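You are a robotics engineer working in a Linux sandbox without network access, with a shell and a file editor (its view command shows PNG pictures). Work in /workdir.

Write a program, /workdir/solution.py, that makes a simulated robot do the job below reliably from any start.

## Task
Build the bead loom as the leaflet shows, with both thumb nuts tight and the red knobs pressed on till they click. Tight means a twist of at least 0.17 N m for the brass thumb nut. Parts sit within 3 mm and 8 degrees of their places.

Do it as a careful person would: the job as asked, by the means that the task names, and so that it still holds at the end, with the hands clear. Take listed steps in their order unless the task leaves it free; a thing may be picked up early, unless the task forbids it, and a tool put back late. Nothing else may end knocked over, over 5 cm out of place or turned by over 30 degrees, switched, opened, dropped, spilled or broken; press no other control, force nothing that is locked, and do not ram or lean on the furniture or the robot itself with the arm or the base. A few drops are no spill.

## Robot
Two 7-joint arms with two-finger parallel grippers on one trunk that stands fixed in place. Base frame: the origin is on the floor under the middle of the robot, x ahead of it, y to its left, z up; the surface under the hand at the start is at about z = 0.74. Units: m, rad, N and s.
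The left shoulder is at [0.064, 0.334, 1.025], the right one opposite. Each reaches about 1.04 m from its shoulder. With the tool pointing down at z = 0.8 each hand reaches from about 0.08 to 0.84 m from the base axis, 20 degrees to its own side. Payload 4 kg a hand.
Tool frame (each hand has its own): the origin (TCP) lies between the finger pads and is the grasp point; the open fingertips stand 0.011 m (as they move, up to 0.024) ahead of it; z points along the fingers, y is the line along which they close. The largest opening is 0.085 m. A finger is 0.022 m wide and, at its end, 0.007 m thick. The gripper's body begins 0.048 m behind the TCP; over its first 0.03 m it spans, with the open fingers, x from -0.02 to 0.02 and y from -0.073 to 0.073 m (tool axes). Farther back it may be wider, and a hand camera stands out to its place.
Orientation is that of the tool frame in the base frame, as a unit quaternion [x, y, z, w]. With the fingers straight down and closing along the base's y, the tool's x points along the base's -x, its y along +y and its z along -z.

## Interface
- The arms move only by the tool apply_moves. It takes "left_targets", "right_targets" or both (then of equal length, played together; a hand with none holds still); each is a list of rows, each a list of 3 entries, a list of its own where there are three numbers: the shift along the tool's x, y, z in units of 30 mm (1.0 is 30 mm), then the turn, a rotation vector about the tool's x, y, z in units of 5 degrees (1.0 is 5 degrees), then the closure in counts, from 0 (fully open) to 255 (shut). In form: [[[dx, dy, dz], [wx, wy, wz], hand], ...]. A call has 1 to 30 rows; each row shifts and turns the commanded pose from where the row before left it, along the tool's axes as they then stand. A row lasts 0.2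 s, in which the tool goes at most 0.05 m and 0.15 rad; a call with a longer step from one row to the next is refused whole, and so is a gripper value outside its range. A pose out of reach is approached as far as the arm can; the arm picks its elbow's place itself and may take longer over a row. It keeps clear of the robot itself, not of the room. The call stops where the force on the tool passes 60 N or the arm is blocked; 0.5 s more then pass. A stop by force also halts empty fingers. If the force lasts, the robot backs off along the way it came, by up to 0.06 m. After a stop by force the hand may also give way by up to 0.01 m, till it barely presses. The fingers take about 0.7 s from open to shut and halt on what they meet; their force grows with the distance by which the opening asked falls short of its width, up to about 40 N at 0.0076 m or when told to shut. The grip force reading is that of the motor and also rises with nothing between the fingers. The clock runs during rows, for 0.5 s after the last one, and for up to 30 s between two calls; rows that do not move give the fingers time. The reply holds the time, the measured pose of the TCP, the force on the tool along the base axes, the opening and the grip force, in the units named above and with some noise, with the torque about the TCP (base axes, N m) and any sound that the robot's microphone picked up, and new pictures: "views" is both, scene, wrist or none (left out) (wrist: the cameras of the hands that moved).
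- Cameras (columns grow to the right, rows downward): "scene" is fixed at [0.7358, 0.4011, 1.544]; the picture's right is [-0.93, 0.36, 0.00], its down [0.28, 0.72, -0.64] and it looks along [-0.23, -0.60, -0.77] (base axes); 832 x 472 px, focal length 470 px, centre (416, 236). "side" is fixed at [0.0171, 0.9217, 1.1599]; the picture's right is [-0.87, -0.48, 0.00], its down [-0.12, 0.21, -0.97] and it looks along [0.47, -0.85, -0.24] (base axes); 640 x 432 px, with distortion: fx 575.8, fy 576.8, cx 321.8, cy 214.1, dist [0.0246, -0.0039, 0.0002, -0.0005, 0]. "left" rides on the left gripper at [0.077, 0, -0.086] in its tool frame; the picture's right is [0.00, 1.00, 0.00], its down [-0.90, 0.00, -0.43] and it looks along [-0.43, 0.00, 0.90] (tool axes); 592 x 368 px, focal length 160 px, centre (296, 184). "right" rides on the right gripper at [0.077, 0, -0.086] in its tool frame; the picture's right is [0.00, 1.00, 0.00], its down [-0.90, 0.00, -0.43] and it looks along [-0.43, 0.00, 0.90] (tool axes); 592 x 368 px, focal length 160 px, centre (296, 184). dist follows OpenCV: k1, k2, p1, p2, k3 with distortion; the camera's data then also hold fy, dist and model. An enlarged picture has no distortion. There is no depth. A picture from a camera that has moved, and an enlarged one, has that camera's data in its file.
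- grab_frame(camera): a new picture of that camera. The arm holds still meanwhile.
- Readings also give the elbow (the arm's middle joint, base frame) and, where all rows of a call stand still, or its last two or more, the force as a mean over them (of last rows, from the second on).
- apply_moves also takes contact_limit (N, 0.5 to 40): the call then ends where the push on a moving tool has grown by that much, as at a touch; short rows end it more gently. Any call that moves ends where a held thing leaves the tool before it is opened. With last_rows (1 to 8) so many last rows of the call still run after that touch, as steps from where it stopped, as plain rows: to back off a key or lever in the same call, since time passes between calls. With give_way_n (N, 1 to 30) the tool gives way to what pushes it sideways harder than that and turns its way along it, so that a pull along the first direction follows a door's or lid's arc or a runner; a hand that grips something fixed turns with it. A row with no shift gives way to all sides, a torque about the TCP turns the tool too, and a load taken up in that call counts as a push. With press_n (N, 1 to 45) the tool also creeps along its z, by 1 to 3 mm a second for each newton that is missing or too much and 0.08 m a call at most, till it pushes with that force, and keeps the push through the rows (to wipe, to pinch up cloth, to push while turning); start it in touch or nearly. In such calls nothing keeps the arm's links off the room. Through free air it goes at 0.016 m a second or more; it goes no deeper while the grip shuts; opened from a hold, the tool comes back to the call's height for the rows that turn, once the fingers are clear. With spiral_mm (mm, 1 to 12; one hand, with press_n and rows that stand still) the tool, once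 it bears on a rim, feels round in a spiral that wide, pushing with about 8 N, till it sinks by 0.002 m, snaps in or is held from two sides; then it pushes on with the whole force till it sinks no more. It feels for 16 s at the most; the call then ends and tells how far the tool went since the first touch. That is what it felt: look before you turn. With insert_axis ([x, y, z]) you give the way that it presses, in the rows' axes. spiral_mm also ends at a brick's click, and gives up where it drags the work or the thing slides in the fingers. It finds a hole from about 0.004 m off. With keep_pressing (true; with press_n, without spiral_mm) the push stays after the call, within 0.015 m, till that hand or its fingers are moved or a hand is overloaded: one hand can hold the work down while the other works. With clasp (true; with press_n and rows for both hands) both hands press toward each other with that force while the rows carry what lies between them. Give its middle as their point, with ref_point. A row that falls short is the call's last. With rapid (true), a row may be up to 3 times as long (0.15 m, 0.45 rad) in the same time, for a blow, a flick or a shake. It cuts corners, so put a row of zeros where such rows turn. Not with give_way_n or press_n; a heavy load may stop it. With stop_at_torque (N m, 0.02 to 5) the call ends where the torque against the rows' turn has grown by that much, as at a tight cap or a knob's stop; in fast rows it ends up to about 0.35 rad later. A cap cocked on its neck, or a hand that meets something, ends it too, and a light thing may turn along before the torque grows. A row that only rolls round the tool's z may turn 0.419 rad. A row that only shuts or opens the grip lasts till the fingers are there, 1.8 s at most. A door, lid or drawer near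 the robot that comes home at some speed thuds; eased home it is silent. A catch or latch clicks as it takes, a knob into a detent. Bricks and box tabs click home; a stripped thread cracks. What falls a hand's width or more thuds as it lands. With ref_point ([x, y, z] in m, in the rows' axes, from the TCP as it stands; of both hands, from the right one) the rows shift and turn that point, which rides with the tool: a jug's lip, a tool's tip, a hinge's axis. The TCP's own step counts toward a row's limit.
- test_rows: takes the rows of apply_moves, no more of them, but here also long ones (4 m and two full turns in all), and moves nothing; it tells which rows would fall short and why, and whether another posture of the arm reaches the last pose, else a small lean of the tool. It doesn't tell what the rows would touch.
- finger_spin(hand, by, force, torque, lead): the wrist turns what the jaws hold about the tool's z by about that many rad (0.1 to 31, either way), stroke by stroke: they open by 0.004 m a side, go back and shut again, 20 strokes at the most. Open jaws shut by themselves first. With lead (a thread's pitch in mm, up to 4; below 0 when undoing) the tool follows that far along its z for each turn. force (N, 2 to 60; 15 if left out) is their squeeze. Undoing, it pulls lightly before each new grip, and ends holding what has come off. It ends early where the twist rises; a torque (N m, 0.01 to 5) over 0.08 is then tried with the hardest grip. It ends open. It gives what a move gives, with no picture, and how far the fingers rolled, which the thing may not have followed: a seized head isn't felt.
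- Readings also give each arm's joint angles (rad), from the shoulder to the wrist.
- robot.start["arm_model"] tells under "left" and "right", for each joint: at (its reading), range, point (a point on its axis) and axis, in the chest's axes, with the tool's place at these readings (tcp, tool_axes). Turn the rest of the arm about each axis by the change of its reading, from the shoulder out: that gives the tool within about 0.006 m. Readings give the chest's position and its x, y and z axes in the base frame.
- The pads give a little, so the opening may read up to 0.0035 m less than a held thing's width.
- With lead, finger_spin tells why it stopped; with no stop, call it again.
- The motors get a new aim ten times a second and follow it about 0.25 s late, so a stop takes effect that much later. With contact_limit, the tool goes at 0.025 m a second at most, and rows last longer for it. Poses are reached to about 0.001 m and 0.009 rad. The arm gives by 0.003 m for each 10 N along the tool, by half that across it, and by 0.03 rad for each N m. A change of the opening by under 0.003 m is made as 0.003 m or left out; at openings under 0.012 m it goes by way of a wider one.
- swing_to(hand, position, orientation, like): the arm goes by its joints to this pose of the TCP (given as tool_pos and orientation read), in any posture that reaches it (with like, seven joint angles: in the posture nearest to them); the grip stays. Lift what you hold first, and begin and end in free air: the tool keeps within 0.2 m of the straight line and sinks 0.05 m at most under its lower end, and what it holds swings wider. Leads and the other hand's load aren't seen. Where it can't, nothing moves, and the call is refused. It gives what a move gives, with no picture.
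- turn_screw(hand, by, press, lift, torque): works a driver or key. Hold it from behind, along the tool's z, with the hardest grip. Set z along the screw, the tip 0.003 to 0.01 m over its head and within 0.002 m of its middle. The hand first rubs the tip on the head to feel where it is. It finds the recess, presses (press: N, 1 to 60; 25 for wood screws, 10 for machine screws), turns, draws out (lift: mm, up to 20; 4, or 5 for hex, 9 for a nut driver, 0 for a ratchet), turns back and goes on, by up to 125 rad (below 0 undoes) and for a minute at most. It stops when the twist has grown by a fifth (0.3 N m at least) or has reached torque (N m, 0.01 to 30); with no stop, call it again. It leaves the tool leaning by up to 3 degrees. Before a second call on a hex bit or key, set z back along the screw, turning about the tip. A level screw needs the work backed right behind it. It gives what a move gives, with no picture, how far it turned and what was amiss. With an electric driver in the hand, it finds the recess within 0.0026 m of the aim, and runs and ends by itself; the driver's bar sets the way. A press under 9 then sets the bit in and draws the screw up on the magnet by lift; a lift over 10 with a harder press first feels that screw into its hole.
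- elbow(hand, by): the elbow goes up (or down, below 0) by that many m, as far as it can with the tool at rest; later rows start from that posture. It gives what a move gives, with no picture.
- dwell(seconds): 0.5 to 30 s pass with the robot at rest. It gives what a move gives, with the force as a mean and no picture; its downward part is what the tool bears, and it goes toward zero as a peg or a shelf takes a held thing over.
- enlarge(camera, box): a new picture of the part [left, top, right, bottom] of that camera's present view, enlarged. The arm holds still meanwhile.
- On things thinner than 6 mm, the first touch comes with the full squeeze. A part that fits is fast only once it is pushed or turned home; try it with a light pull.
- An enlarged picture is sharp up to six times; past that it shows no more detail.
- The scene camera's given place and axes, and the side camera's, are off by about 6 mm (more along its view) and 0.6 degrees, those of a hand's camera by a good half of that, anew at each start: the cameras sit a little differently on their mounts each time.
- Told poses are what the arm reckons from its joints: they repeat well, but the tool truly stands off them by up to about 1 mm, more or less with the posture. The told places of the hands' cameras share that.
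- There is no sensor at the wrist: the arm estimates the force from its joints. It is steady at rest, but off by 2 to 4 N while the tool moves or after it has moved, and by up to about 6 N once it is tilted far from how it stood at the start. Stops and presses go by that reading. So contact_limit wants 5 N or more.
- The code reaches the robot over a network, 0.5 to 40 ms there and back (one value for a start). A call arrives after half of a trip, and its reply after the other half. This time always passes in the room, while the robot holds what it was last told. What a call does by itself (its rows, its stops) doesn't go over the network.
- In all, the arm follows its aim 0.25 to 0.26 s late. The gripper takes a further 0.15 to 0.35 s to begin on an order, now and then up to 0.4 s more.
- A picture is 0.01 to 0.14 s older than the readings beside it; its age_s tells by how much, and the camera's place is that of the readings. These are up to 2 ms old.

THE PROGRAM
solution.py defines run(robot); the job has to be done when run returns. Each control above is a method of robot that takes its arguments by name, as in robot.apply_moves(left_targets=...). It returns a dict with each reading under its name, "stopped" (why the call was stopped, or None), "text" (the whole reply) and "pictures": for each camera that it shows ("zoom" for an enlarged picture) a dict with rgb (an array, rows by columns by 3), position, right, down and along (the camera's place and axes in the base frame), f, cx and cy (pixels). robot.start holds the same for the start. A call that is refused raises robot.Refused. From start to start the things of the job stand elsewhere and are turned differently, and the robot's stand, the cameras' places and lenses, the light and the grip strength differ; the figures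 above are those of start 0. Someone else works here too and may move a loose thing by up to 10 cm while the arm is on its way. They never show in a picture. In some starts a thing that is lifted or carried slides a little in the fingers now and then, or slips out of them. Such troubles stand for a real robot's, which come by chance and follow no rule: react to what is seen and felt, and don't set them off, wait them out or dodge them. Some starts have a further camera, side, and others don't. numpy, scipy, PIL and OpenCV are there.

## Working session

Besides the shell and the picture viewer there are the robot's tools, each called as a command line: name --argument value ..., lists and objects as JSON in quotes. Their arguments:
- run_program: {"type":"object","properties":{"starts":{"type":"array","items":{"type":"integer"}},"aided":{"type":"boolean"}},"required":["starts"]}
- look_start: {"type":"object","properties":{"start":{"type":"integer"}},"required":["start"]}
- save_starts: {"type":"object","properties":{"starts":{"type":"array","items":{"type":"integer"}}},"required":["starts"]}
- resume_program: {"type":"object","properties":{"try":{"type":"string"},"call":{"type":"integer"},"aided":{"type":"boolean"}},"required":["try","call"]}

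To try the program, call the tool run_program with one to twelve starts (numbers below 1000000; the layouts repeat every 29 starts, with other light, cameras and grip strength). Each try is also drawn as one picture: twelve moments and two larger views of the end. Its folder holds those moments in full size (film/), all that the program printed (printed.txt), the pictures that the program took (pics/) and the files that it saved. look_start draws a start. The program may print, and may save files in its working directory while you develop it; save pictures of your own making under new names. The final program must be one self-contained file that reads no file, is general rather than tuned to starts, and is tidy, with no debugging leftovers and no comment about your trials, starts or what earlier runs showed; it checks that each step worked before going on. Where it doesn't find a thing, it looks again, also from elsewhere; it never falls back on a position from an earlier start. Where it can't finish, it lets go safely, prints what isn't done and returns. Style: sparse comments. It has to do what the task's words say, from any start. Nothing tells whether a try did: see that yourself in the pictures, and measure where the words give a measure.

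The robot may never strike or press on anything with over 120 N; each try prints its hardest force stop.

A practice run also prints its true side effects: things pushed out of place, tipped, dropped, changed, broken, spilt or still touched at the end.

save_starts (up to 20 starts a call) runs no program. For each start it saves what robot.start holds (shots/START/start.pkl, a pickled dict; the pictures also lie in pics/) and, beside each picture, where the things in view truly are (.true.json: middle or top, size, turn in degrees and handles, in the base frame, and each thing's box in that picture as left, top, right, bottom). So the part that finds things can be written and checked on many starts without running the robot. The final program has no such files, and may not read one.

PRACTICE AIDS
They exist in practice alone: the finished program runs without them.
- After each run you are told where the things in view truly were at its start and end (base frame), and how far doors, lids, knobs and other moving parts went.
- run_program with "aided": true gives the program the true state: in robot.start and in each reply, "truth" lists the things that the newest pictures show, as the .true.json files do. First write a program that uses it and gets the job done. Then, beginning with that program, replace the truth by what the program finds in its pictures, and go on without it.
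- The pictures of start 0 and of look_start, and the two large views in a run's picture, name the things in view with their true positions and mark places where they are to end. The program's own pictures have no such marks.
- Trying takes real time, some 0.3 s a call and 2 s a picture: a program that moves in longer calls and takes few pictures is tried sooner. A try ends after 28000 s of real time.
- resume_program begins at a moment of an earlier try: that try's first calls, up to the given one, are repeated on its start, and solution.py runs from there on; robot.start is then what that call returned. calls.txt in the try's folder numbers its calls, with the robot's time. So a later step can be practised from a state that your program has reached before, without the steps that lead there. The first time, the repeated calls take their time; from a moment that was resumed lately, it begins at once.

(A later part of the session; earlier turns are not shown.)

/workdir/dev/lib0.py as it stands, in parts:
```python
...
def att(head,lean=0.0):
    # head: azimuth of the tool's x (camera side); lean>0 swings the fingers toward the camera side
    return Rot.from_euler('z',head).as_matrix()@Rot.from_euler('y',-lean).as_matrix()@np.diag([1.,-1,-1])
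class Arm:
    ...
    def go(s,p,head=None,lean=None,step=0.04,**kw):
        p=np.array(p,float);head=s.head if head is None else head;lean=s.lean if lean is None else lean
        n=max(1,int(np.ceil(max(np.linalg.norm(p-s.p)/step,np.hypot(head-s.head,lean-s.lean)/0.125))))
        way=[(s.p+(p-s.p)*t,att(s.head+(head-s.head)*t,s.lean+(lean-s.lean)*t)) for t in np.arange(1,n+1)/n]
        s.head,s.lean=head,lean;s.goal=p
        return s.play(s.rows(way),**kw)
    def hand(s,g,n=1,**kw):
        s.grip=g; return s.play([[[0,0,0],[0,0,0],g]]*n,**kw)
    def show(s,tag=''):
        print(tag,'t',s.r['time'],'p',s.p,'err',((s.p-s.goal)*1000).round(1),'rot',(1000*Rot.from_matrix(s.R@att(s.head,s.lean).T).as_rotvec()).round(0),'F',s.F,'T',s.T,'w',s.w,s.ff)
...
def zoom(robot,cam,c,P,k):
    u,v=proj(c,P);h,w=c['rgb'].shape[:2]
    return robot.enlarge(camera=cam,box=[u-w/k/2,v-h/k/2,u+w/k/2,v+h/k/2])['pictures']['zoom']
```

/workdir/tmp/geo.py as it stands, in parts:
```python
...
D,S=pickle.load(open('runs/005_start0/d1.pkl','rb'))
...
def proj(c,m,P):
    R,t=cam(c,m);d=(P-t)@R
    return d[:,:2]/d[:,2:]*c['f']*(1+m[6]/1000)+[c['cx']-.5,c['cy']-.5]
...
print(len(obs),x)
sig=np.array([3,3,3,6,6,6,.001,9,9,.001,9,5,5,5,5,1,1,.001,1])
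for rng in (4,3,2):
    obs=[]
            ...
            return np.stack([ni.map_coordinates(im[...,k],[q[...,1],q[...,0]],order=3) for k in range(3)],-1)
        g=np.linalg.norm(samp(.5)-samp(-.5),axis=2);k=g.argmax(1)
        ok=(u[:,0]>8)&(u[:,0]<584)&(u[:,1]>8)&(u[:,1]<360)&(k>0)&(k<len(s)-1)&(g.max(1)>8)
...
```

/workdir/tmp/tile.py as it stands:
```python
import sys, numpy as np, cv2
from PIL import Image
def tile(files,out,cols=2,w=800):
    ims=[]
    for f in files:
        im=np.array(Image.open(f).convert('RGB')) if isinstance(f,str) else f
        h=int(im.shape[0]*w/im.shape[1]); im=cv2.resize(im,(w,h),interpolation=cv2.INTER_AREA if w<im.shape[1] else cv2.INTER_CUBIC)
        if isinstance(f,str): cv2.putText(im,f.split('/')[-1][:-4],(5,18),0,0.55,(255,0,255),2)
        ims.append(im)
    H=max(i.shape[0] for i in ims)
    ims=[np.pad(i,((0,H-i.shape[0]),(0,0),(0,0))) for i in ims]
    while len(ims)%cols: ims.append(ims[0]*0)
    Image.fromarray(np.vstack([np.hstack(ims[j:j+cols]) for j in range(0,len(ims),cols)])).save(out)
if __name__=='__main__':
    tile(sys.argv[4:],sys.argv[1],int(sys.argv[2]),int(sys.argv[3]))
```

View /workdir/tmp/a.png

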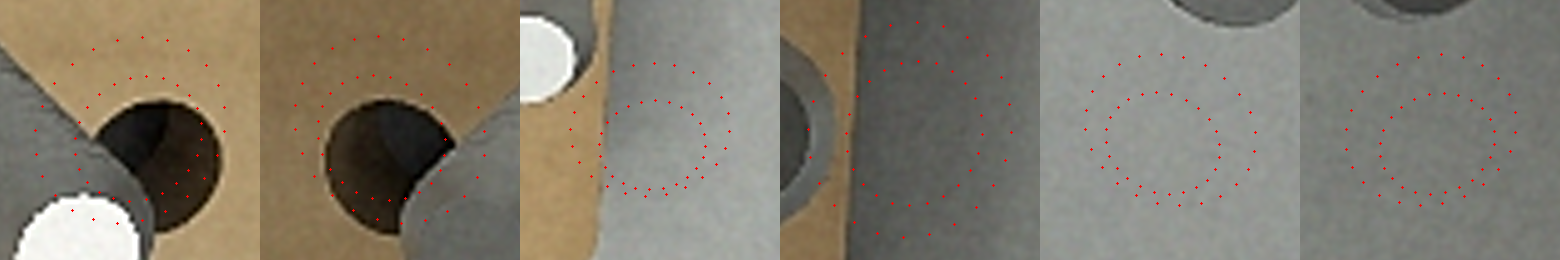

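View /workdir/tmp/b.png

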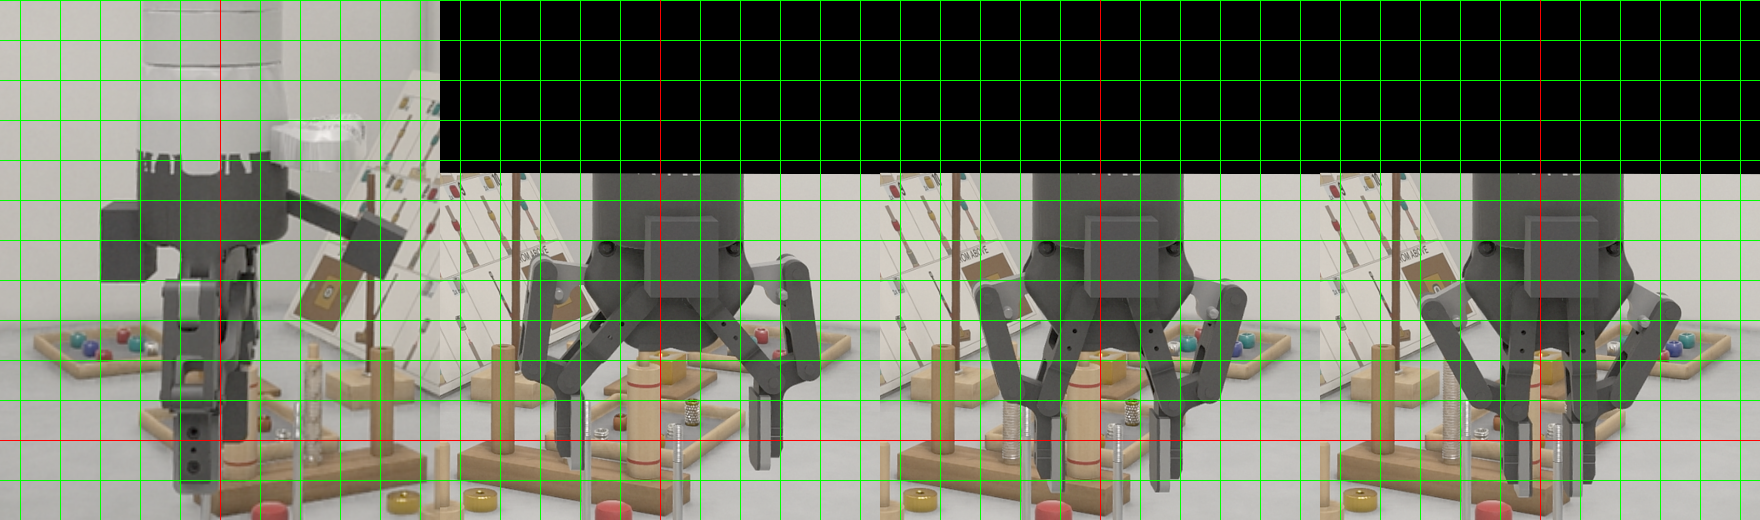

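```bash
cd /workdir; cat > tmp/geo2.py <<'E'
exec(open('tmp/geo.py').read().split('def model')[0])
x=np.load('tmp/x.npy');R=Rot.from_euler('z',x[10],degrees=True).as_matrix()
def tri(obs):
    f=lambda P:np.concatenate([proj(c,x,P[None]/1000)[0]-u for c,u in obs])
    r=least_squares(f,np.array([450,-180,760.]));return r.x,r.fun
k=592/480
def white(c,u):
    g=c['rgb'].min(2)>190;yy,xx=np.nonzero(g);m=np.hypot(xx-u[0]*k,yy-u[1]*k)<20;return np.array([xx[m].mean(),yy[m].mean()]),np.sqrt(m.sum()/np.pi)
print(white(D[0][4][0],(142,204)))
for obs in ([(D[0][4][0],white(D[0][4][0],(142,204))[0]),(D[1][4][0],white(D[1][4][0],(284,166))[0])],
  [(D[1][4][3],np.array([230,155])*k),(D[2][4][3],np.array([229,148])*k)],
  [(D[0][4][1],np.array([100,241])*k),(D[2][4][1],np.array([428,46])*k)]):
    P,e=tri(obs);print(P,(P-x[7:10])@R,e)
E
python3 tmp/geo2.py; grep -l leaflet shots/*/pics/*.true.json | wc -l; grep -o "{'name': 'loom leaflet[^}]*}" -r runs/*/printed.txt | head -2; python3 tmp/tile.py tmp/a.png 2 950 tmp/m6.png tmp/m12.png tmp/m18.png tmp/m24.png
```

```text
(array([175.237, 251.792]), np.float64(11.98155910843366))
[ 408.097 -177.502  857.25 ] [-37.708  -7.106 105.25 ] [-1.171 -1.38  -1.404  1.566]
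[ 477.93  -206.258  857.702] [ 37.814  -7.177 105.702] [-1.529 -1.619 -1.955  1.737]
[ 610.087 -208.214  747.151] [160.806  41.221  -4.849] [ 0.905 -0.222  0.787  0.264]
0
```

View /workdir/tmp/a.png

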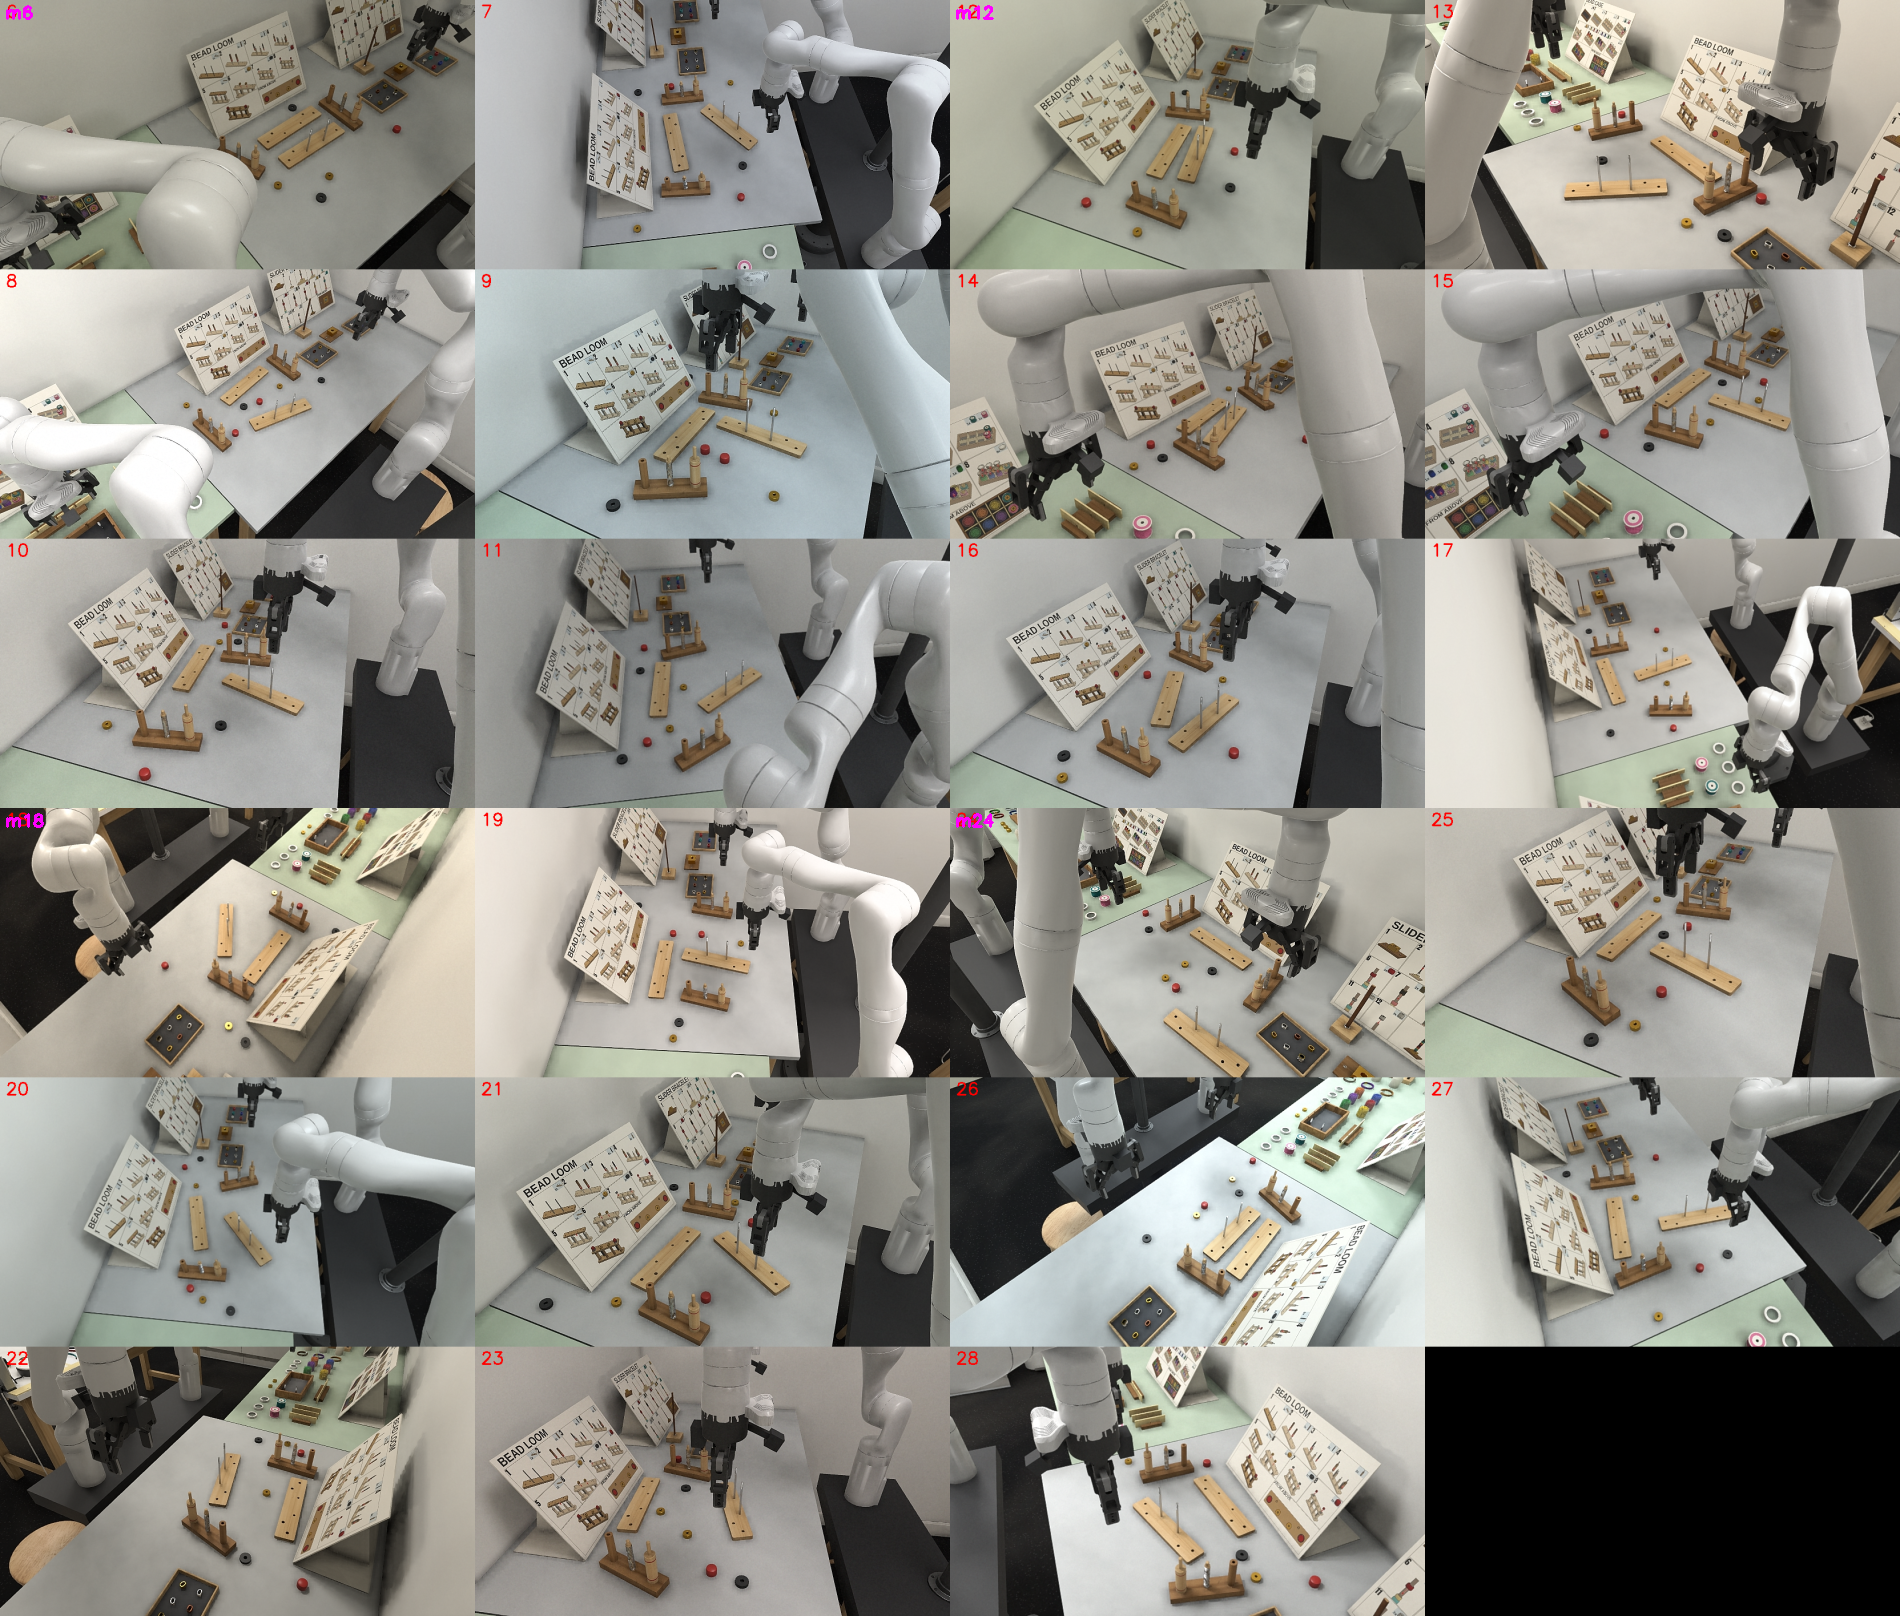

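```bash
cd /workdir; sed -i 's/^for rng in (4,3,2):/for rng in (25,20,10,4,3,2):/; s/^sig=np.array(\[3,3,3,6,6,6,.001,9,9,.001,9,5,5,5,5,1,1,.001,1\])/sig=np.array([9,9,9,16,16,16,.001,9,9,.001,9,5,5,5,5,1,1,.001,1])/; s/k=g.argmax(1)/hole=(np.arange(len(P))%176<96);g[hole[:,None]\&(abs(s)>4)]=0;k=g.argmax(1)/' tmp/geo.py; python3 tmp/geo.py | grep -v float; python3 tmp/geo2.py
```

```text
12 [   2.242   -0.959   -0.673    0.071   -2.087   -1.535    0.     445.554 -185.48   752.     -22.359  106.488   -0.      72.473   18.355    4.3      4.3    130.      28.   ]
[   0.29    -0.158   -6.48    -1.919   14.022  -33.708   -0.     447.404 -180.967  752.     -20.316  109.091   -5.002   74.112   13.991    4.25     4.22   130.      27.986] 0.21891517766011886
[   0.245   -0.164   -6.435   -1.9     14.133  -33.494   -0.     447.406 -180.957  752.     -20.329  109.07    -5.003   74.102   13.983    4.253    4.225  130.      27.984] 0.22737114456096974
[   0.372   -0.134   -6.437   -1.779   13.069  -31.295   -0.     447.408 -180.959  752.     -20.469  109.075   -5.003   74.105   13.985    4.253    4.225  130.      27.987] 0.2461830771678733
[   0.673   -0.124   -6.429   -1.705   10.497  -25.933   -0.     447.414 -180.962  752.     -20.81   109.073   -5.      74.094   13.994    4.252    4.233  130.      27.989] 0.24020026492459068
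[   0.917   -0.083   -6.424   -1.536    8.556  -22.086   -0.     447.418 -180.964  752.     -21.056  109.075   -5.001   74.093   13.992    4.253    4.235  130.      27.988] 0.24658407308627597
[   0.897   -0.113   -6.421   -1.648    8.633  -22.133   -0.     447.417 -180.964  752.     -21.052  109.069   -4.998   74.086   13.998    4.253    4.237  130.      27.989] 0.24684335518685574
(array([175.237, 251.792]), np.float64(11.98155910843366))
[ 406.987 -178.264  860.68 ] [-38.701 -12.003 108.68 ] [-0.949 -1.105 -1.121  1.266]
[ 479.344 -206.176  861.161] [ 38.852 -12.061 109.161] [-1.202 -1.257 -1.516  1.366]
[ 615.798 -205.275  746.78 ] [165.875  37.796  -5.22 ] [ 0.418 -0.105  0.364  0.12 ]
```

```bash
cd /workdir
cat dev/lib0.py > solution.py; cat >> solution.py <<'E'
def run(robot):
    L=Arm(robot,'left');A=Arm(robot,'right')
    L.go([L.p[0],max(L.p[1],0.15),1.1],-1.5)
    L.go([0.35,0.5,1.1],0.5);L.show();print(L.q)
    A.go([A.p[0],A.p[1],1.05],0)
    V=[];T={}
    for i,y in enumerate(np.linspace(-0.72,0.06,14)):
        x=(0.47,0.57)[i%2]-0.15*max(0,abs(y+0.33)-0.25)
        r=A.go([x,y,1.03],np.pi/2-0.6*max(0,-0.33-y),views='wrist')
        V.append((A.p,A.R,A.q,r['pictures']['right']))
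        for t in r['truth']: T[t['name'],tuple(t.get('centre',()))]=t
    b=[t for t in r['truth']+list(T.values()) if t['name']=='bolted loom side'][0]
    c0=np.array(b['centre'][:2]+[0.752]);a=np.radians(b['yaw']);ex=np.array([np.cos(a),np.sin(a),0])
    az=np.arctan2(c0[1]+0.33,c0[0]-0.06);C=[]
    for dh,lean,off,z in ((1.6,0,(0.05,0.05),0.2),(0.8,0.35,(-0.06,0),0.19),(0,0,(0.0,-0.06),0.17),(-0.8,-0.3,(0.03,0.03),0.22),(-1.6,0,(-0.05,0),0.17)):
        R=att(az+dh,lean)
        r=A.go(c0+[off[0],off[1],z]-(0.03+0.2*lean)*att(az+dh)[:,0],az+dh,lean)
        r=A.hand(0,2,views='wrist');c=r['pictures']['right'];Z=[]
        for s in(-1,1):
            try: Z.append(zoom(robot,'right',c,c0+s*0.085*ex,4))
            except robot.Refused as e: print(e)
        C.append((A.p,A.R,A.q,c,Z))
    pickle.dump((V,list(T.values()),C),open('sv.pkl','wb'))
E
```

```text
(no output)
```

run_program --starts '[4,6,18,26,49,53]' --aided true

```text
start 4: the program ran to its end; ended at 58 s after 38 calls; force stops 0; side effects: none; picture: runs/008_start4/film.png
truly, at the start (base frame, m): bolted loom side middle [0.495, -0.281, 0.801], turned 80.0 degrees; plain loom side middle [0.731, -0.224, 0.746], turned -88.0 degrees; oak spacer tube middle [0.683, -0.006, 0.8], turned -98.0 degrees; spring comb middle [0.626, 0.001, 0.8], turned -98.0 degrees; warp roller middle [0.568, 0.009, 0.812], turned -98.0 degrees; black ratchet disc middle [0.6, 0.097, 0.744], turned 51.0 degrees; oak spacer tube middle [0.67, -0.46, 0.8], turned -87.0 degrees; spring comb middle [0.612, -0.463, 0.8], turned -87.0 degrees; warp roller middle [0.554, -0.466, 0.812], turned -87.0 degrees; black ratchet disc middle [0.91, -0.476, 0.744], turned -115.0 degrees; brass thumb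 nut middle [0.746, -0.018, 0.745], turned 148.0 degrees; red roller knob middle [0.878, 0.107, 0.75], turned 119.0 degrees; brass thumb nut middle [0.611, -0.285, 0.745], turned -164.0 degrees; red roller knob middle [0.766, -0.397, 0.75], turned 174.0 degrees; oak parts rack middle [0.612, -0.463, 0.758], turned -87.0 degrees; gold barrel bead middle [0.604, -0.586, 0.749], turned -110.0 degrees
truly, at the end (base frame, m): bolted loom side middle [0.495, -0.281, 0.801], turned 80.0 degrees; plain loom side middle [0.731, -0.224, 0.746], turned -88.0 degrees; oak spacer tube middle [0.683, -0.006, 0.8], turned -98.0 degrees; spring comb middle [0.626, 0.001, 0.8], turned -98.0 degrees; warp roller middle [0.568, 0.009, 0.812], turned -98.0 degrees; black ratchet disc middle [0.6, 0.097, 0.744], turned 51.0 degrees; oak spacer tube middle [0.67, -0.46, 0.8], turned -87.0 degrees; spring comb middle [0.612, -0.463, 0.8], turned -87.0 degrees; warp roller middle [0.554, -0.466, 0.812], turned -87.0 degrees; black ratchet disc middle [0.91, -0.476, 0.744], turned -115.0 degrees; brass thumb nut middle [0.746, -0.018, 0.745], turned 148.0 degrees; red roller knob middle [0.878, 0.107, 0.75], turned 119.0 degrees; brass thumb nut middle [0.611, -0.285, 0.745], turned -164.0 degrees; red roller knob middle [0.766, -0.397, 0.75], turned 174.0 degrees; oak parts rack middle [0.612, -0.463, 0.758], turned -87.0 degrees; oak parts rack middle [0.626, 0.001, 0.758], turned -98.0 degrees
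 t 12.3 p [0.3495 0.5004 1.1005] err [-0.5  0.4  0.5] rot [-1. -4.  5.] F [0.3 0.2 1.3] T [-0.19  0.03 -0.09] w 0.0852 0.1
[-0.48   0.052  0.063  1.63  -0.007  1.456  0.037]

start 6: the program ran to its end; ended at 55 s after 38 calls; force stops 0; side effects: none; picture: runs/008_start6/film.png
truly, at the start (base frame, m): bolted loom side middle [0.565, -0.298, 0.801], turned -91.0 degrees; plain loom side middle [0.669, -0.293, 0.746], turned -89.0 degrees; oak spacer tube middle [0.707, -0.031, 0.8], turned -67.0 degrees; spring comb middle [0.653, -0.054, 0.8], turned -67.0 degrees; warp roller middle [0.6, -0.076, 0.812], turned -67.0 degrees; black ratchet disc middle [0.403, -0.174, 0.744], turned 73.0 degrees; oak spacer tube middle [0.666, -0.478, 0.8], turned -89.0 degrees; spring comb middle [0.608, -0.479, 0.8], turned -89.0 degrees; warp roller middle [0.55, -0.48, 0.812], turned -89.0 degrees; black ratchet disc middle [0.736, -0.366, 0.744], turned 174.0 degrees; brass thumb nut middle [0.514, -0.099, 0.745], turned -43.0 degrees; red roller knob middle [0.649, 0.04, 0.75], turned 29.0 degrees; brass thumb nut middle [0.442, -0.249, 0.745], turned 180.0 degrees; red roller knob middle [0.436, -0.578, 0.75], turned 142.0 degrees; gold barrel bead middle [0.554, -0.636, 0.749], turned -110.0 degrees; silver ribbed spacer middle [0.554, -0.68, 0.748], turned -73.0 degrees
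truly, at the end (base frame, m): bolted loom side middle [0.565, -0.298, 0.801], turned -91.0 degrees; plain loom side middle [0.669, -0.293, 0.746], turned -89.0 degrees; oak spacer tube middle [0.707, -0.031, 0.8], turned -67.0 degrees; spring comb middle [0.653, -0.054, 0.8], turned -67.0 degrees; warp roller middle [0.6, -0.076, 0.812], turned -67.0 degrees; black ratchet disc middle [0.403, -0.174, 0.744], turned 73.0 degrees; oak spacer tube middle [0.666, -0.478, 0.8], turned -89.0 degrees; spring comb middle [0.608, -0.479, 0.8], turned -89.0 degrees; warp roller middle [0.55, -0.48, 0.812], turned -89.0 degrees; black ratchet disc middle [0.736, -0.366, 0.744], turned 174.0 degrees; brass thumb nut middle [0.514, -0.099, 0.745], turned -43.0 degrees; red roller knob middle [0.649, 0.04, 0.75], turned 29.0 degrees; brass thumb nut middle [0.442, -0.249, 0.745], turned 180.0 degrees; red roller knob middle [0.436, -0.578, 0.75], turned 142.0 degrees; oak parts rack middle [0.608, -0.479, 0.758], turned -89.0 degrees; oak parts rack middle [0.653, -0.054, 0.758], turned -67.0 degrees
 t 12.4 p [0.35   0.4992 1.0999] err [ 0.  -0.8 -0.1] rot [-4. -1.  4.] F [-0.5  1.2  0.5] T [-0.25 -0.12  0.05] w 0.085 0.1
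[-0.354  0.052  0.194  1.634 -0.014  1.457  0.045]

start 18: the program ran to its end; ended at 46 s after 37 calls; force stops 0; side effects: none; picture: runs/008_start18/film.png
truly, at the start (base frame, m): bolted loom side middle [0.496, -0.16, 0.801], turned 127.0 degrees; plain loom side middle [0.703, -0.158, 0.746], turned -89.0 degrees; oak spacer tube middle [0.73, 0.042, 0.8], turned -89.0 degrees; spring comb middle [0.672, 0.041, 0.8], turned -89.0 degrees; warp roller middle [0.614, 0.04, 0.812], turned -89.0 degrees; black ratchet disc middle [0.857, 0.103, 0.744], turned -65.0 degrees; oak spacer tube middle [0.72, -0.331, 0.8], turned -84.0 degrees; spring comb middle [0.663, -0.337, 0.8], turned -84.0 degrees; warp roller middle [0.605, -0.344, 0.812], turned -84.0 degrees; black ratchet disc middle [0.824, -0.465, 0.744], turned -28.0 degrees; brass thumb nut middle [0.544, 0.127, 0.745], turned -77.0 degrees; red roller knob middle [0.674, 0.127, 0.75], turned -158.0 degrees; brass thumb nut middle [0.751, -0.458, 0.745], turned 132.0 degrees; red roller knob middle [0.425, -0.43, 0.75], turned 39.0 degrees; gold barrel bead middle [0.604, -0.536, 0.749], turned -110.0 degrees; silver ribbed spacer middle [0.604, -0.58, 0.748], turned -73.0 degrees
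truly, at the end (base frame, m): bolted loom side middle [0.496, -0.16, 0.801], turned 127.0 degrees; plain loom side middle [0.703, -0.158, 0.746], turned -89.0 degrees; oak spacer tube middle [0.73, 0.042, 0.8], turned -89.0 degrees; spring comb middle [0.672, 0.041, 0.8], turned -89.0 degrees; warp roller middle [0.614, 0.04, 0.812], turned -89.0 degrees; black ratchet disc middle [0.857, 0.103, 0.744], turned -65.0 degrees; oak spacer tube middle [0.72, -0.331, 0.8], turned -84.0 degrees; spring comb middle [0.663, -0.337, 0.8], turned -84.0 degrees; warp roller middle [0.605, -0.344, 0.812], turned -84.0 degrees; black ratchet disc middle [0.824, -0.465, 0.744], turned -28.0 degrees; brass thumb nut middle [0.544, 0.127, 0.745], turned -77.0 degrees; red roller knob middle [0.674, 0.127, 0.75], turned -158.0 degrees; brass thumb nut middle [0.751, -0.458, 0.745], turned 132.0 degrees; red roller knob middle [0.425, -0.43, 0.75], turned 39.0 degrees; oak parts rack middle [0.672, 0.041, 0.758], turned -89.0 degrees; oak parts rack middle [0.663, -0.337, 0.758], turned -84.0 degrees
 t 7.0 p [0.3503 0.5005 1.1007] err [0.3 0.5 0.7] rot [-2.  2.  1.] F [-1.2 -0.6  0.3] T [ 0.36 -0.22 -0.1 ] w 0.0851 0.0
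[-0.052  0.054  0.52   1.635 -0.028  1.464  0.073]

start 26: the program crashed; ended at 48 s after 34 calls; force stops 0; side effects: none; picture: runs/008_start26/film.png
truly, at the start (base frame, m): bolted loom side middle [0.628, -0.175, 0.801], turned -88.0 degrees; plain loom side middle [0.718, -0.172, 0.746], turned -86.0 degrees; oak spacer tube middle [0.73, 0.028, 0.8], turned -102.0 degrees; spring comb middle [0.673, 0.04, 0.8], turned -102.0 degrees; warp roller middle [0.616, 0.052, 0.812], turned -102.0 degrees; black ratchet disc middle [0.532, -0.016, 0.744], turned -117.0 degrees; oak spacer tube middle [0.718, -0.357, 0.8], turned -81.0 degrees; spring comb middle [0.661, -0.365, 0.8], turned -81.0 degrees; warp roller middle [0.604, -0.374, 0.812], turned -81.0 degrees; black ratchet disc middle [0.434, -0.4, 0.744], turned -91.0 degrees; brass thumb nut middle [0.468, 0.021, 0.745], turned -12.0 degrees; red roller knob middle [0.463, 0.164, 0.75], turned 68.0 degrees; brass thumb nut middle [0.489, -0.211, 0.745], turned 13.0 degrees; red roller knob middle [0.48, -0.158, 0.75], turned 79.0 degrees; gold barrel bead middle [0.604, -0.536, 0.749], turned -110.0 degrees; silver ribbed spacer middle [0.604, -0.58, 0.748], turned -73.0 degrees
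truly, at the end (base frame, m): bolted loom side middle [0.628, -0.175, 0.801], turned -88.0 degrees; plain loom side middle [0.718, -0.172, 0.746], turned -86.0 degrees; oak spacer tube middle [0.73, 0.028, 0.8], turned -102.0 degrees; spring comb middle [0.673, 0.04, 0.8], turned -102.0 degrees; warp roller middle [0.616, 0.052, 0.812], turned -102.0 degrees; black ratchet disc middle [0.532, -0.016, 0.744], turned -117.0 degrees; oak spacer tube middle [0.718, -0.357, 0.8], turned -81.0 degrees; spring comb middle [0.661, -0.365, 0.8], turned -81.0 degrees; warp roller middle [0.604, -0.374, 0.812], turned -81.0 degrees; black ratchet disc middle [0.434, -0.4, 0.744], turned -91.0 degrees; brass thumb nut middle [0.468, 0.021, 0.745], turned -12.0 degrees; red roller knob middle [0.463, 0.164, 0.75], turned 68.0 degrees; brass thumb nut middle [0.489, -0.211, 0.745], turned 13.0 degrees; red roller knob middle [0.48, -0.158, 0.75], turned 79.0 degrees; loom leaflet middle [0.89, -0.289, 0.873], turned -85.0 degrees; oak parts rack middle [0.661, -0.365, 0.758], turned -81.0 degrees
 t 7.1 p [0.3508 0.5001 1.1009] err [0.8 0.1 0.9] rot [ 4. -1. -1.] F [-1.5 -0.9 -3.2] T [ 0.03 -0.38  0.02] w 0.0851 0.1
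[ 0.096  0.047  0.668  1.642 -0.026  1.457  0.075]
Traceback (most recent call last):
  File "solution.py", line 64, in run
    r=A.go(c0+[off[0],off[1],z]-(0.03+0.2*lean)*att(az+dh)[:,0],az+dh,lean)
  File "solution.py", line 35, in go
    return s.play(s.rows(way),**kw)
           ~~~~~~^^^^^^^^^^^^^^^^^^
  File "solution.py", line 27, in play
    r=s.take(s.robot.apply_moves(**{s.side+'_targets':rows[i:i+30]},**kw))
             ~~~~~~~~~~~~~~~~~~~^^^^^^^^^^^^^^^^^^^^^^^^^^^^^^^^^^^^^^^^^
Refused: row 1 steps farther than a row can; nothing moved

start 49: the program ran to its end; ended at 51 s after 37 calls; force stops 0; side effects: none; picture: runs/008_start49/film.png
truly, at the start (base frame, m): bolted loom side middle [0.469, -0.129, 0.801], turned 129.0 degrees; plain loom side middle [0.672, -0.184, 0.746], turned -75.0 degrees; oak spacer tube middle [0.675, 0.035, 0.8], turned -90.0 degrees; spring comb middle [0.617, 0.035, 0.8], turned -90.0 degrees; warp roller middle [0.559, 0.035, 0.812], turned -90.0 degrees; black ratchet disc middle [0.503, 0.155, 0.744], turned 12.0 degrees; oak spacer tube middle [0.577, -0.381, 0.8], turned -70.0 degrees; spring comb middle [0.523, -0.401, 0.8], turned -70.0 degrees; warp roller middle [0.469, -0.422, 0.812], turned -70.0 degrees; black ratchet disc middle [0.726, -0.547, 0.744], turned 96.0 degrees; brass thumb nut middle [0.601, 0.128, 0.745], turned -142.0 degrees; red roller knob middle [0.651, 0.093, 0.75], turned 168.0 degrees; brass thumb nut middle [0.715, -0.374, 0.745], turned 98.0 degrees; red roller knob middle [0.789, -0.481, 0.75], turned 74.0 degrees; oak parts rack middle [0.523, -0.401, 0.758], turned -70.0 degrees; gold barrel bead middle [0.554, -0.536, 0.749], turned -110.0 degrees
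truly, at the end (base frame, m): bolted loom side middle [0.469, -0.129, 0.801], turned 129.0 degrees; plain loom side middle [0.672, -0.184, 0.746], turned -75.0 degrees; oak spacer tube middle [0.675, 0.035, 0.8], turned -90.0 degrees; spring comb middle [0.617, 0.035, 0.8], turned -90.0 degrees; warp roller middle [0.559, 0.035, 0.812], turned -90.0 degrees; black ratchet disc middle [0.503, 0.155, 0.744], turned 12.0 degrees; oak spacer tube middle [0.577, -0.381, 0.8], turned -70.0 degrees; spring comb middle [0.523, -0.401, 0.8], turned -70.0 degrees; warp roller middle [0.469, -0.422, 0.812], turned -70.0 degrees; black ratchet disc middle [0.726, -0.547, 0.744], turned 96.0 degrees; brass thumb nut middle [0.601, 0.128, 0.745], turned -142.0 degrees; red roller knob middle [0.651, 0.093, 0.75], turned 168.0 degrees; brass thumb nut middle [0.715, -0.374, 0.745], turned 98.0 degrees; red roller knob middle [0.789, -0.481, 0.75], turned 74.0 degrees; oak parts rack middle [0.617, 0.035, 0.758], turned -90.0 degrees; white pot lid middle [0.397, 0.445, 0.745], turned -90.0 degrees
 t 7.1 p [0.3508 0.4999 1.1003] err [ 0.8 -0.1  0.3] rot [ 0. -6.  1.] F [ 0.6 -2.2 -0.9] T [ 0.34 -0.11  0.13] w 0.0852 0.1
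[-0.047  0.047  0.522  1.642 -0.028  1.456  0.072]

start 53: the program ran to its end; ended at 52 s after 37 calls; force stops 0; side effects: none; picture: runs/008_start53/film.png
truly, at the start (base frame, m): bolted loom side middle [0.39, -0.428, 0.801], turned 100.0 degrees; plain loom side middle [0.682, -0.18, 0.746], turned 95.0 degrees; oak spacer tube middle [0.727, 0.032, 0.8], turned -92.0 degrees; spring comb middle [0.669, 0.034, 0.8], turned -92.0 degrees; warp roller middle [0.611, 0.035, 0.812], turned -92.0 degrees; black ratchet disc middle [0.536, 0.067, 0.744], turned -158.0 degrees; oak spacer tube middle [0.711, -0.404, 0.8], turned -79.0 degrees; spring comb middle [0.654, -0.414, 0.8], turned -79.0 degrees; warp roller middle [0.597, -0.425, 0.812], turned -79.0 degrees; black ratchet disc middle [0.584, -0.249, 0.744], turned -138.0 degrees; brass thumb nut middle [0.442, -0.176, 0.745], turned -30.0 degrees; red roller knob middle [0.581, 0.158, 0.75], turned -21.0 degrees; brass thumb nut middle [0.531, -0.168, 0.745], turned -155.0 degrees; red roller knob middle [0.442, -0.233, 0.75], turned -139.0 degrees; crystal barrel middle [0.554, -0.624, 0.754], turned -77.0 degrees; silver ribbed spacer middle [0.554, -0.58, 0.748], turned -73.0 degrees
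truly, at the end (base frame, m): bolted loom side middle [0.39, -0.428, 0.801], turned 100.0 degrees; plain loom side middle [0.682, -0.18, 0.746], turned 95.0 degrees; oak spacer tube middle [0.727, 0.032, 0.8], turned -92.0 degrees; spring comb middle [0.669, 0.034, 0.8], turned -92.0 degrees; warp roller middle [0.611, 0.035, 0.812], turned -92.0 degrees; black ratchet disc middle [0.536, 0.067, 0.744], turned -158.0 degrees; oak spacer tube middle [0.711, -0.404, 0.8], turned -79.0 degrees; spring comb middle [0.654, -0.414, 0.8], turned -79.0 degrees; warp roller middle [0.597, -0.425, 0.812], turned -79.0 degrees; black ratchet disc middle [0.584, -0.249, 0.744], turned -138.0 degrees; brass thumb nut middle [0.442, -0.176, 0.745], turned -30.0 degrees; red roller knob middle [0.581, 0.158, 0.75], turned -21.0 degrees; brass thumb nut middle [0.531, -0.168, 0.745], turned -155.0 degrees; red roller knob middle [0.442, -0.233, 0.75], turned -139.0 degrees; gold barrel bead middle [0.554, -0.536, 0.749], turned -110.0 degrees; silver ribbed spacer middle [0.554, -0.58, 0.748], turned -73.0 degrees
 t 7.2 p [0.3509 0.5006 1.1018] err [0.9 0.6 1.8] rot [-1.  2. -1.] F [ 1.1 -1.7  0.7] T [ 0.08  0.13 -0.05] w 0.0851 0.3
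[ 0.108  0.051  0.688  1.639 -0.033  1.463  0.084]
```

```bash
cd /workdir; python3 - <<'E'
import pickle,glob,numpy as np,sys
sys.path.append('tmp')
from tile import tile
from scipy.spatial.transform import Rotation as Rot
np.set_printoptions(suppress=True,linewidth=200,precision=2)
ims=[]
for f in sorted(glob.glob('runs/*/sv.pkl')):
    V,T,C=pickle.load(open(f,'rb'))
    M=np.array([np.r_[(v[3]['position']-v[0])@v[1]*1000,Rot.from_matrix(v[1].T@np.array([v[3][k] for k in('right','down','along')]).T).as_rotvec()*1000] for v in V+C])
    print(f,M.mean(0),M.std(0),[t for t in T if 'leaflet' in t['name']][:1])
    ims+=[V[3][3]['rgb'],V[10][3]['rgb']]
tile(ims,'tmp/a.png',4,480)
E
```

```text
runs/008_start18/sv.pkl [  76.69   -0.44  -86.64 -349.06 -348.66 1541.06] [0.15 0.18 0.17 0.8  0.73 0.6 ] []
runs/008_start4/sv.pkl [  76.68   -0.49  -86.69 -349.86 -350.19 1543.81] [0.14 0.14 0.18 1.07 1.13 0.51] []
runs/008_start49/sv.pkl [  76.79   -0.5   -86.65 -350.28 -348.93 1541.3 ] [0.2  0.13 0.16 1.09 0.81 0.8 ] []
runs/008_start53/sv.pkl [  76.69   -0.52  -86.65 -347.95 -348.46 1541.65] [0.17 0.18 0.18 1.31 0.95 0.84] [{'name': 'loom leaflet', 'centre': [0.878, -0.172, 0.873], 'size': [0.42, 0.193, 0.265], 'yaw': -89.0, 'tilt': 0, 'foot_top_z': [0.74, 1.005]}]
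runs/008_start6/sv.pkl [  76.71   -0.56  -86.69 -349.24 -348.59 1543.23] [0.18 0.14 0.15 1.28 0.93 0.65] [{'name': 'loom leaflet', 'centre': [0.876, -0.27, 0.873], 'size': [0.42, 0.193, 0.265], 'yaw': -90.0, 'tilt': 0, 'foot_top_z': [0.74, 1.005]}]
```

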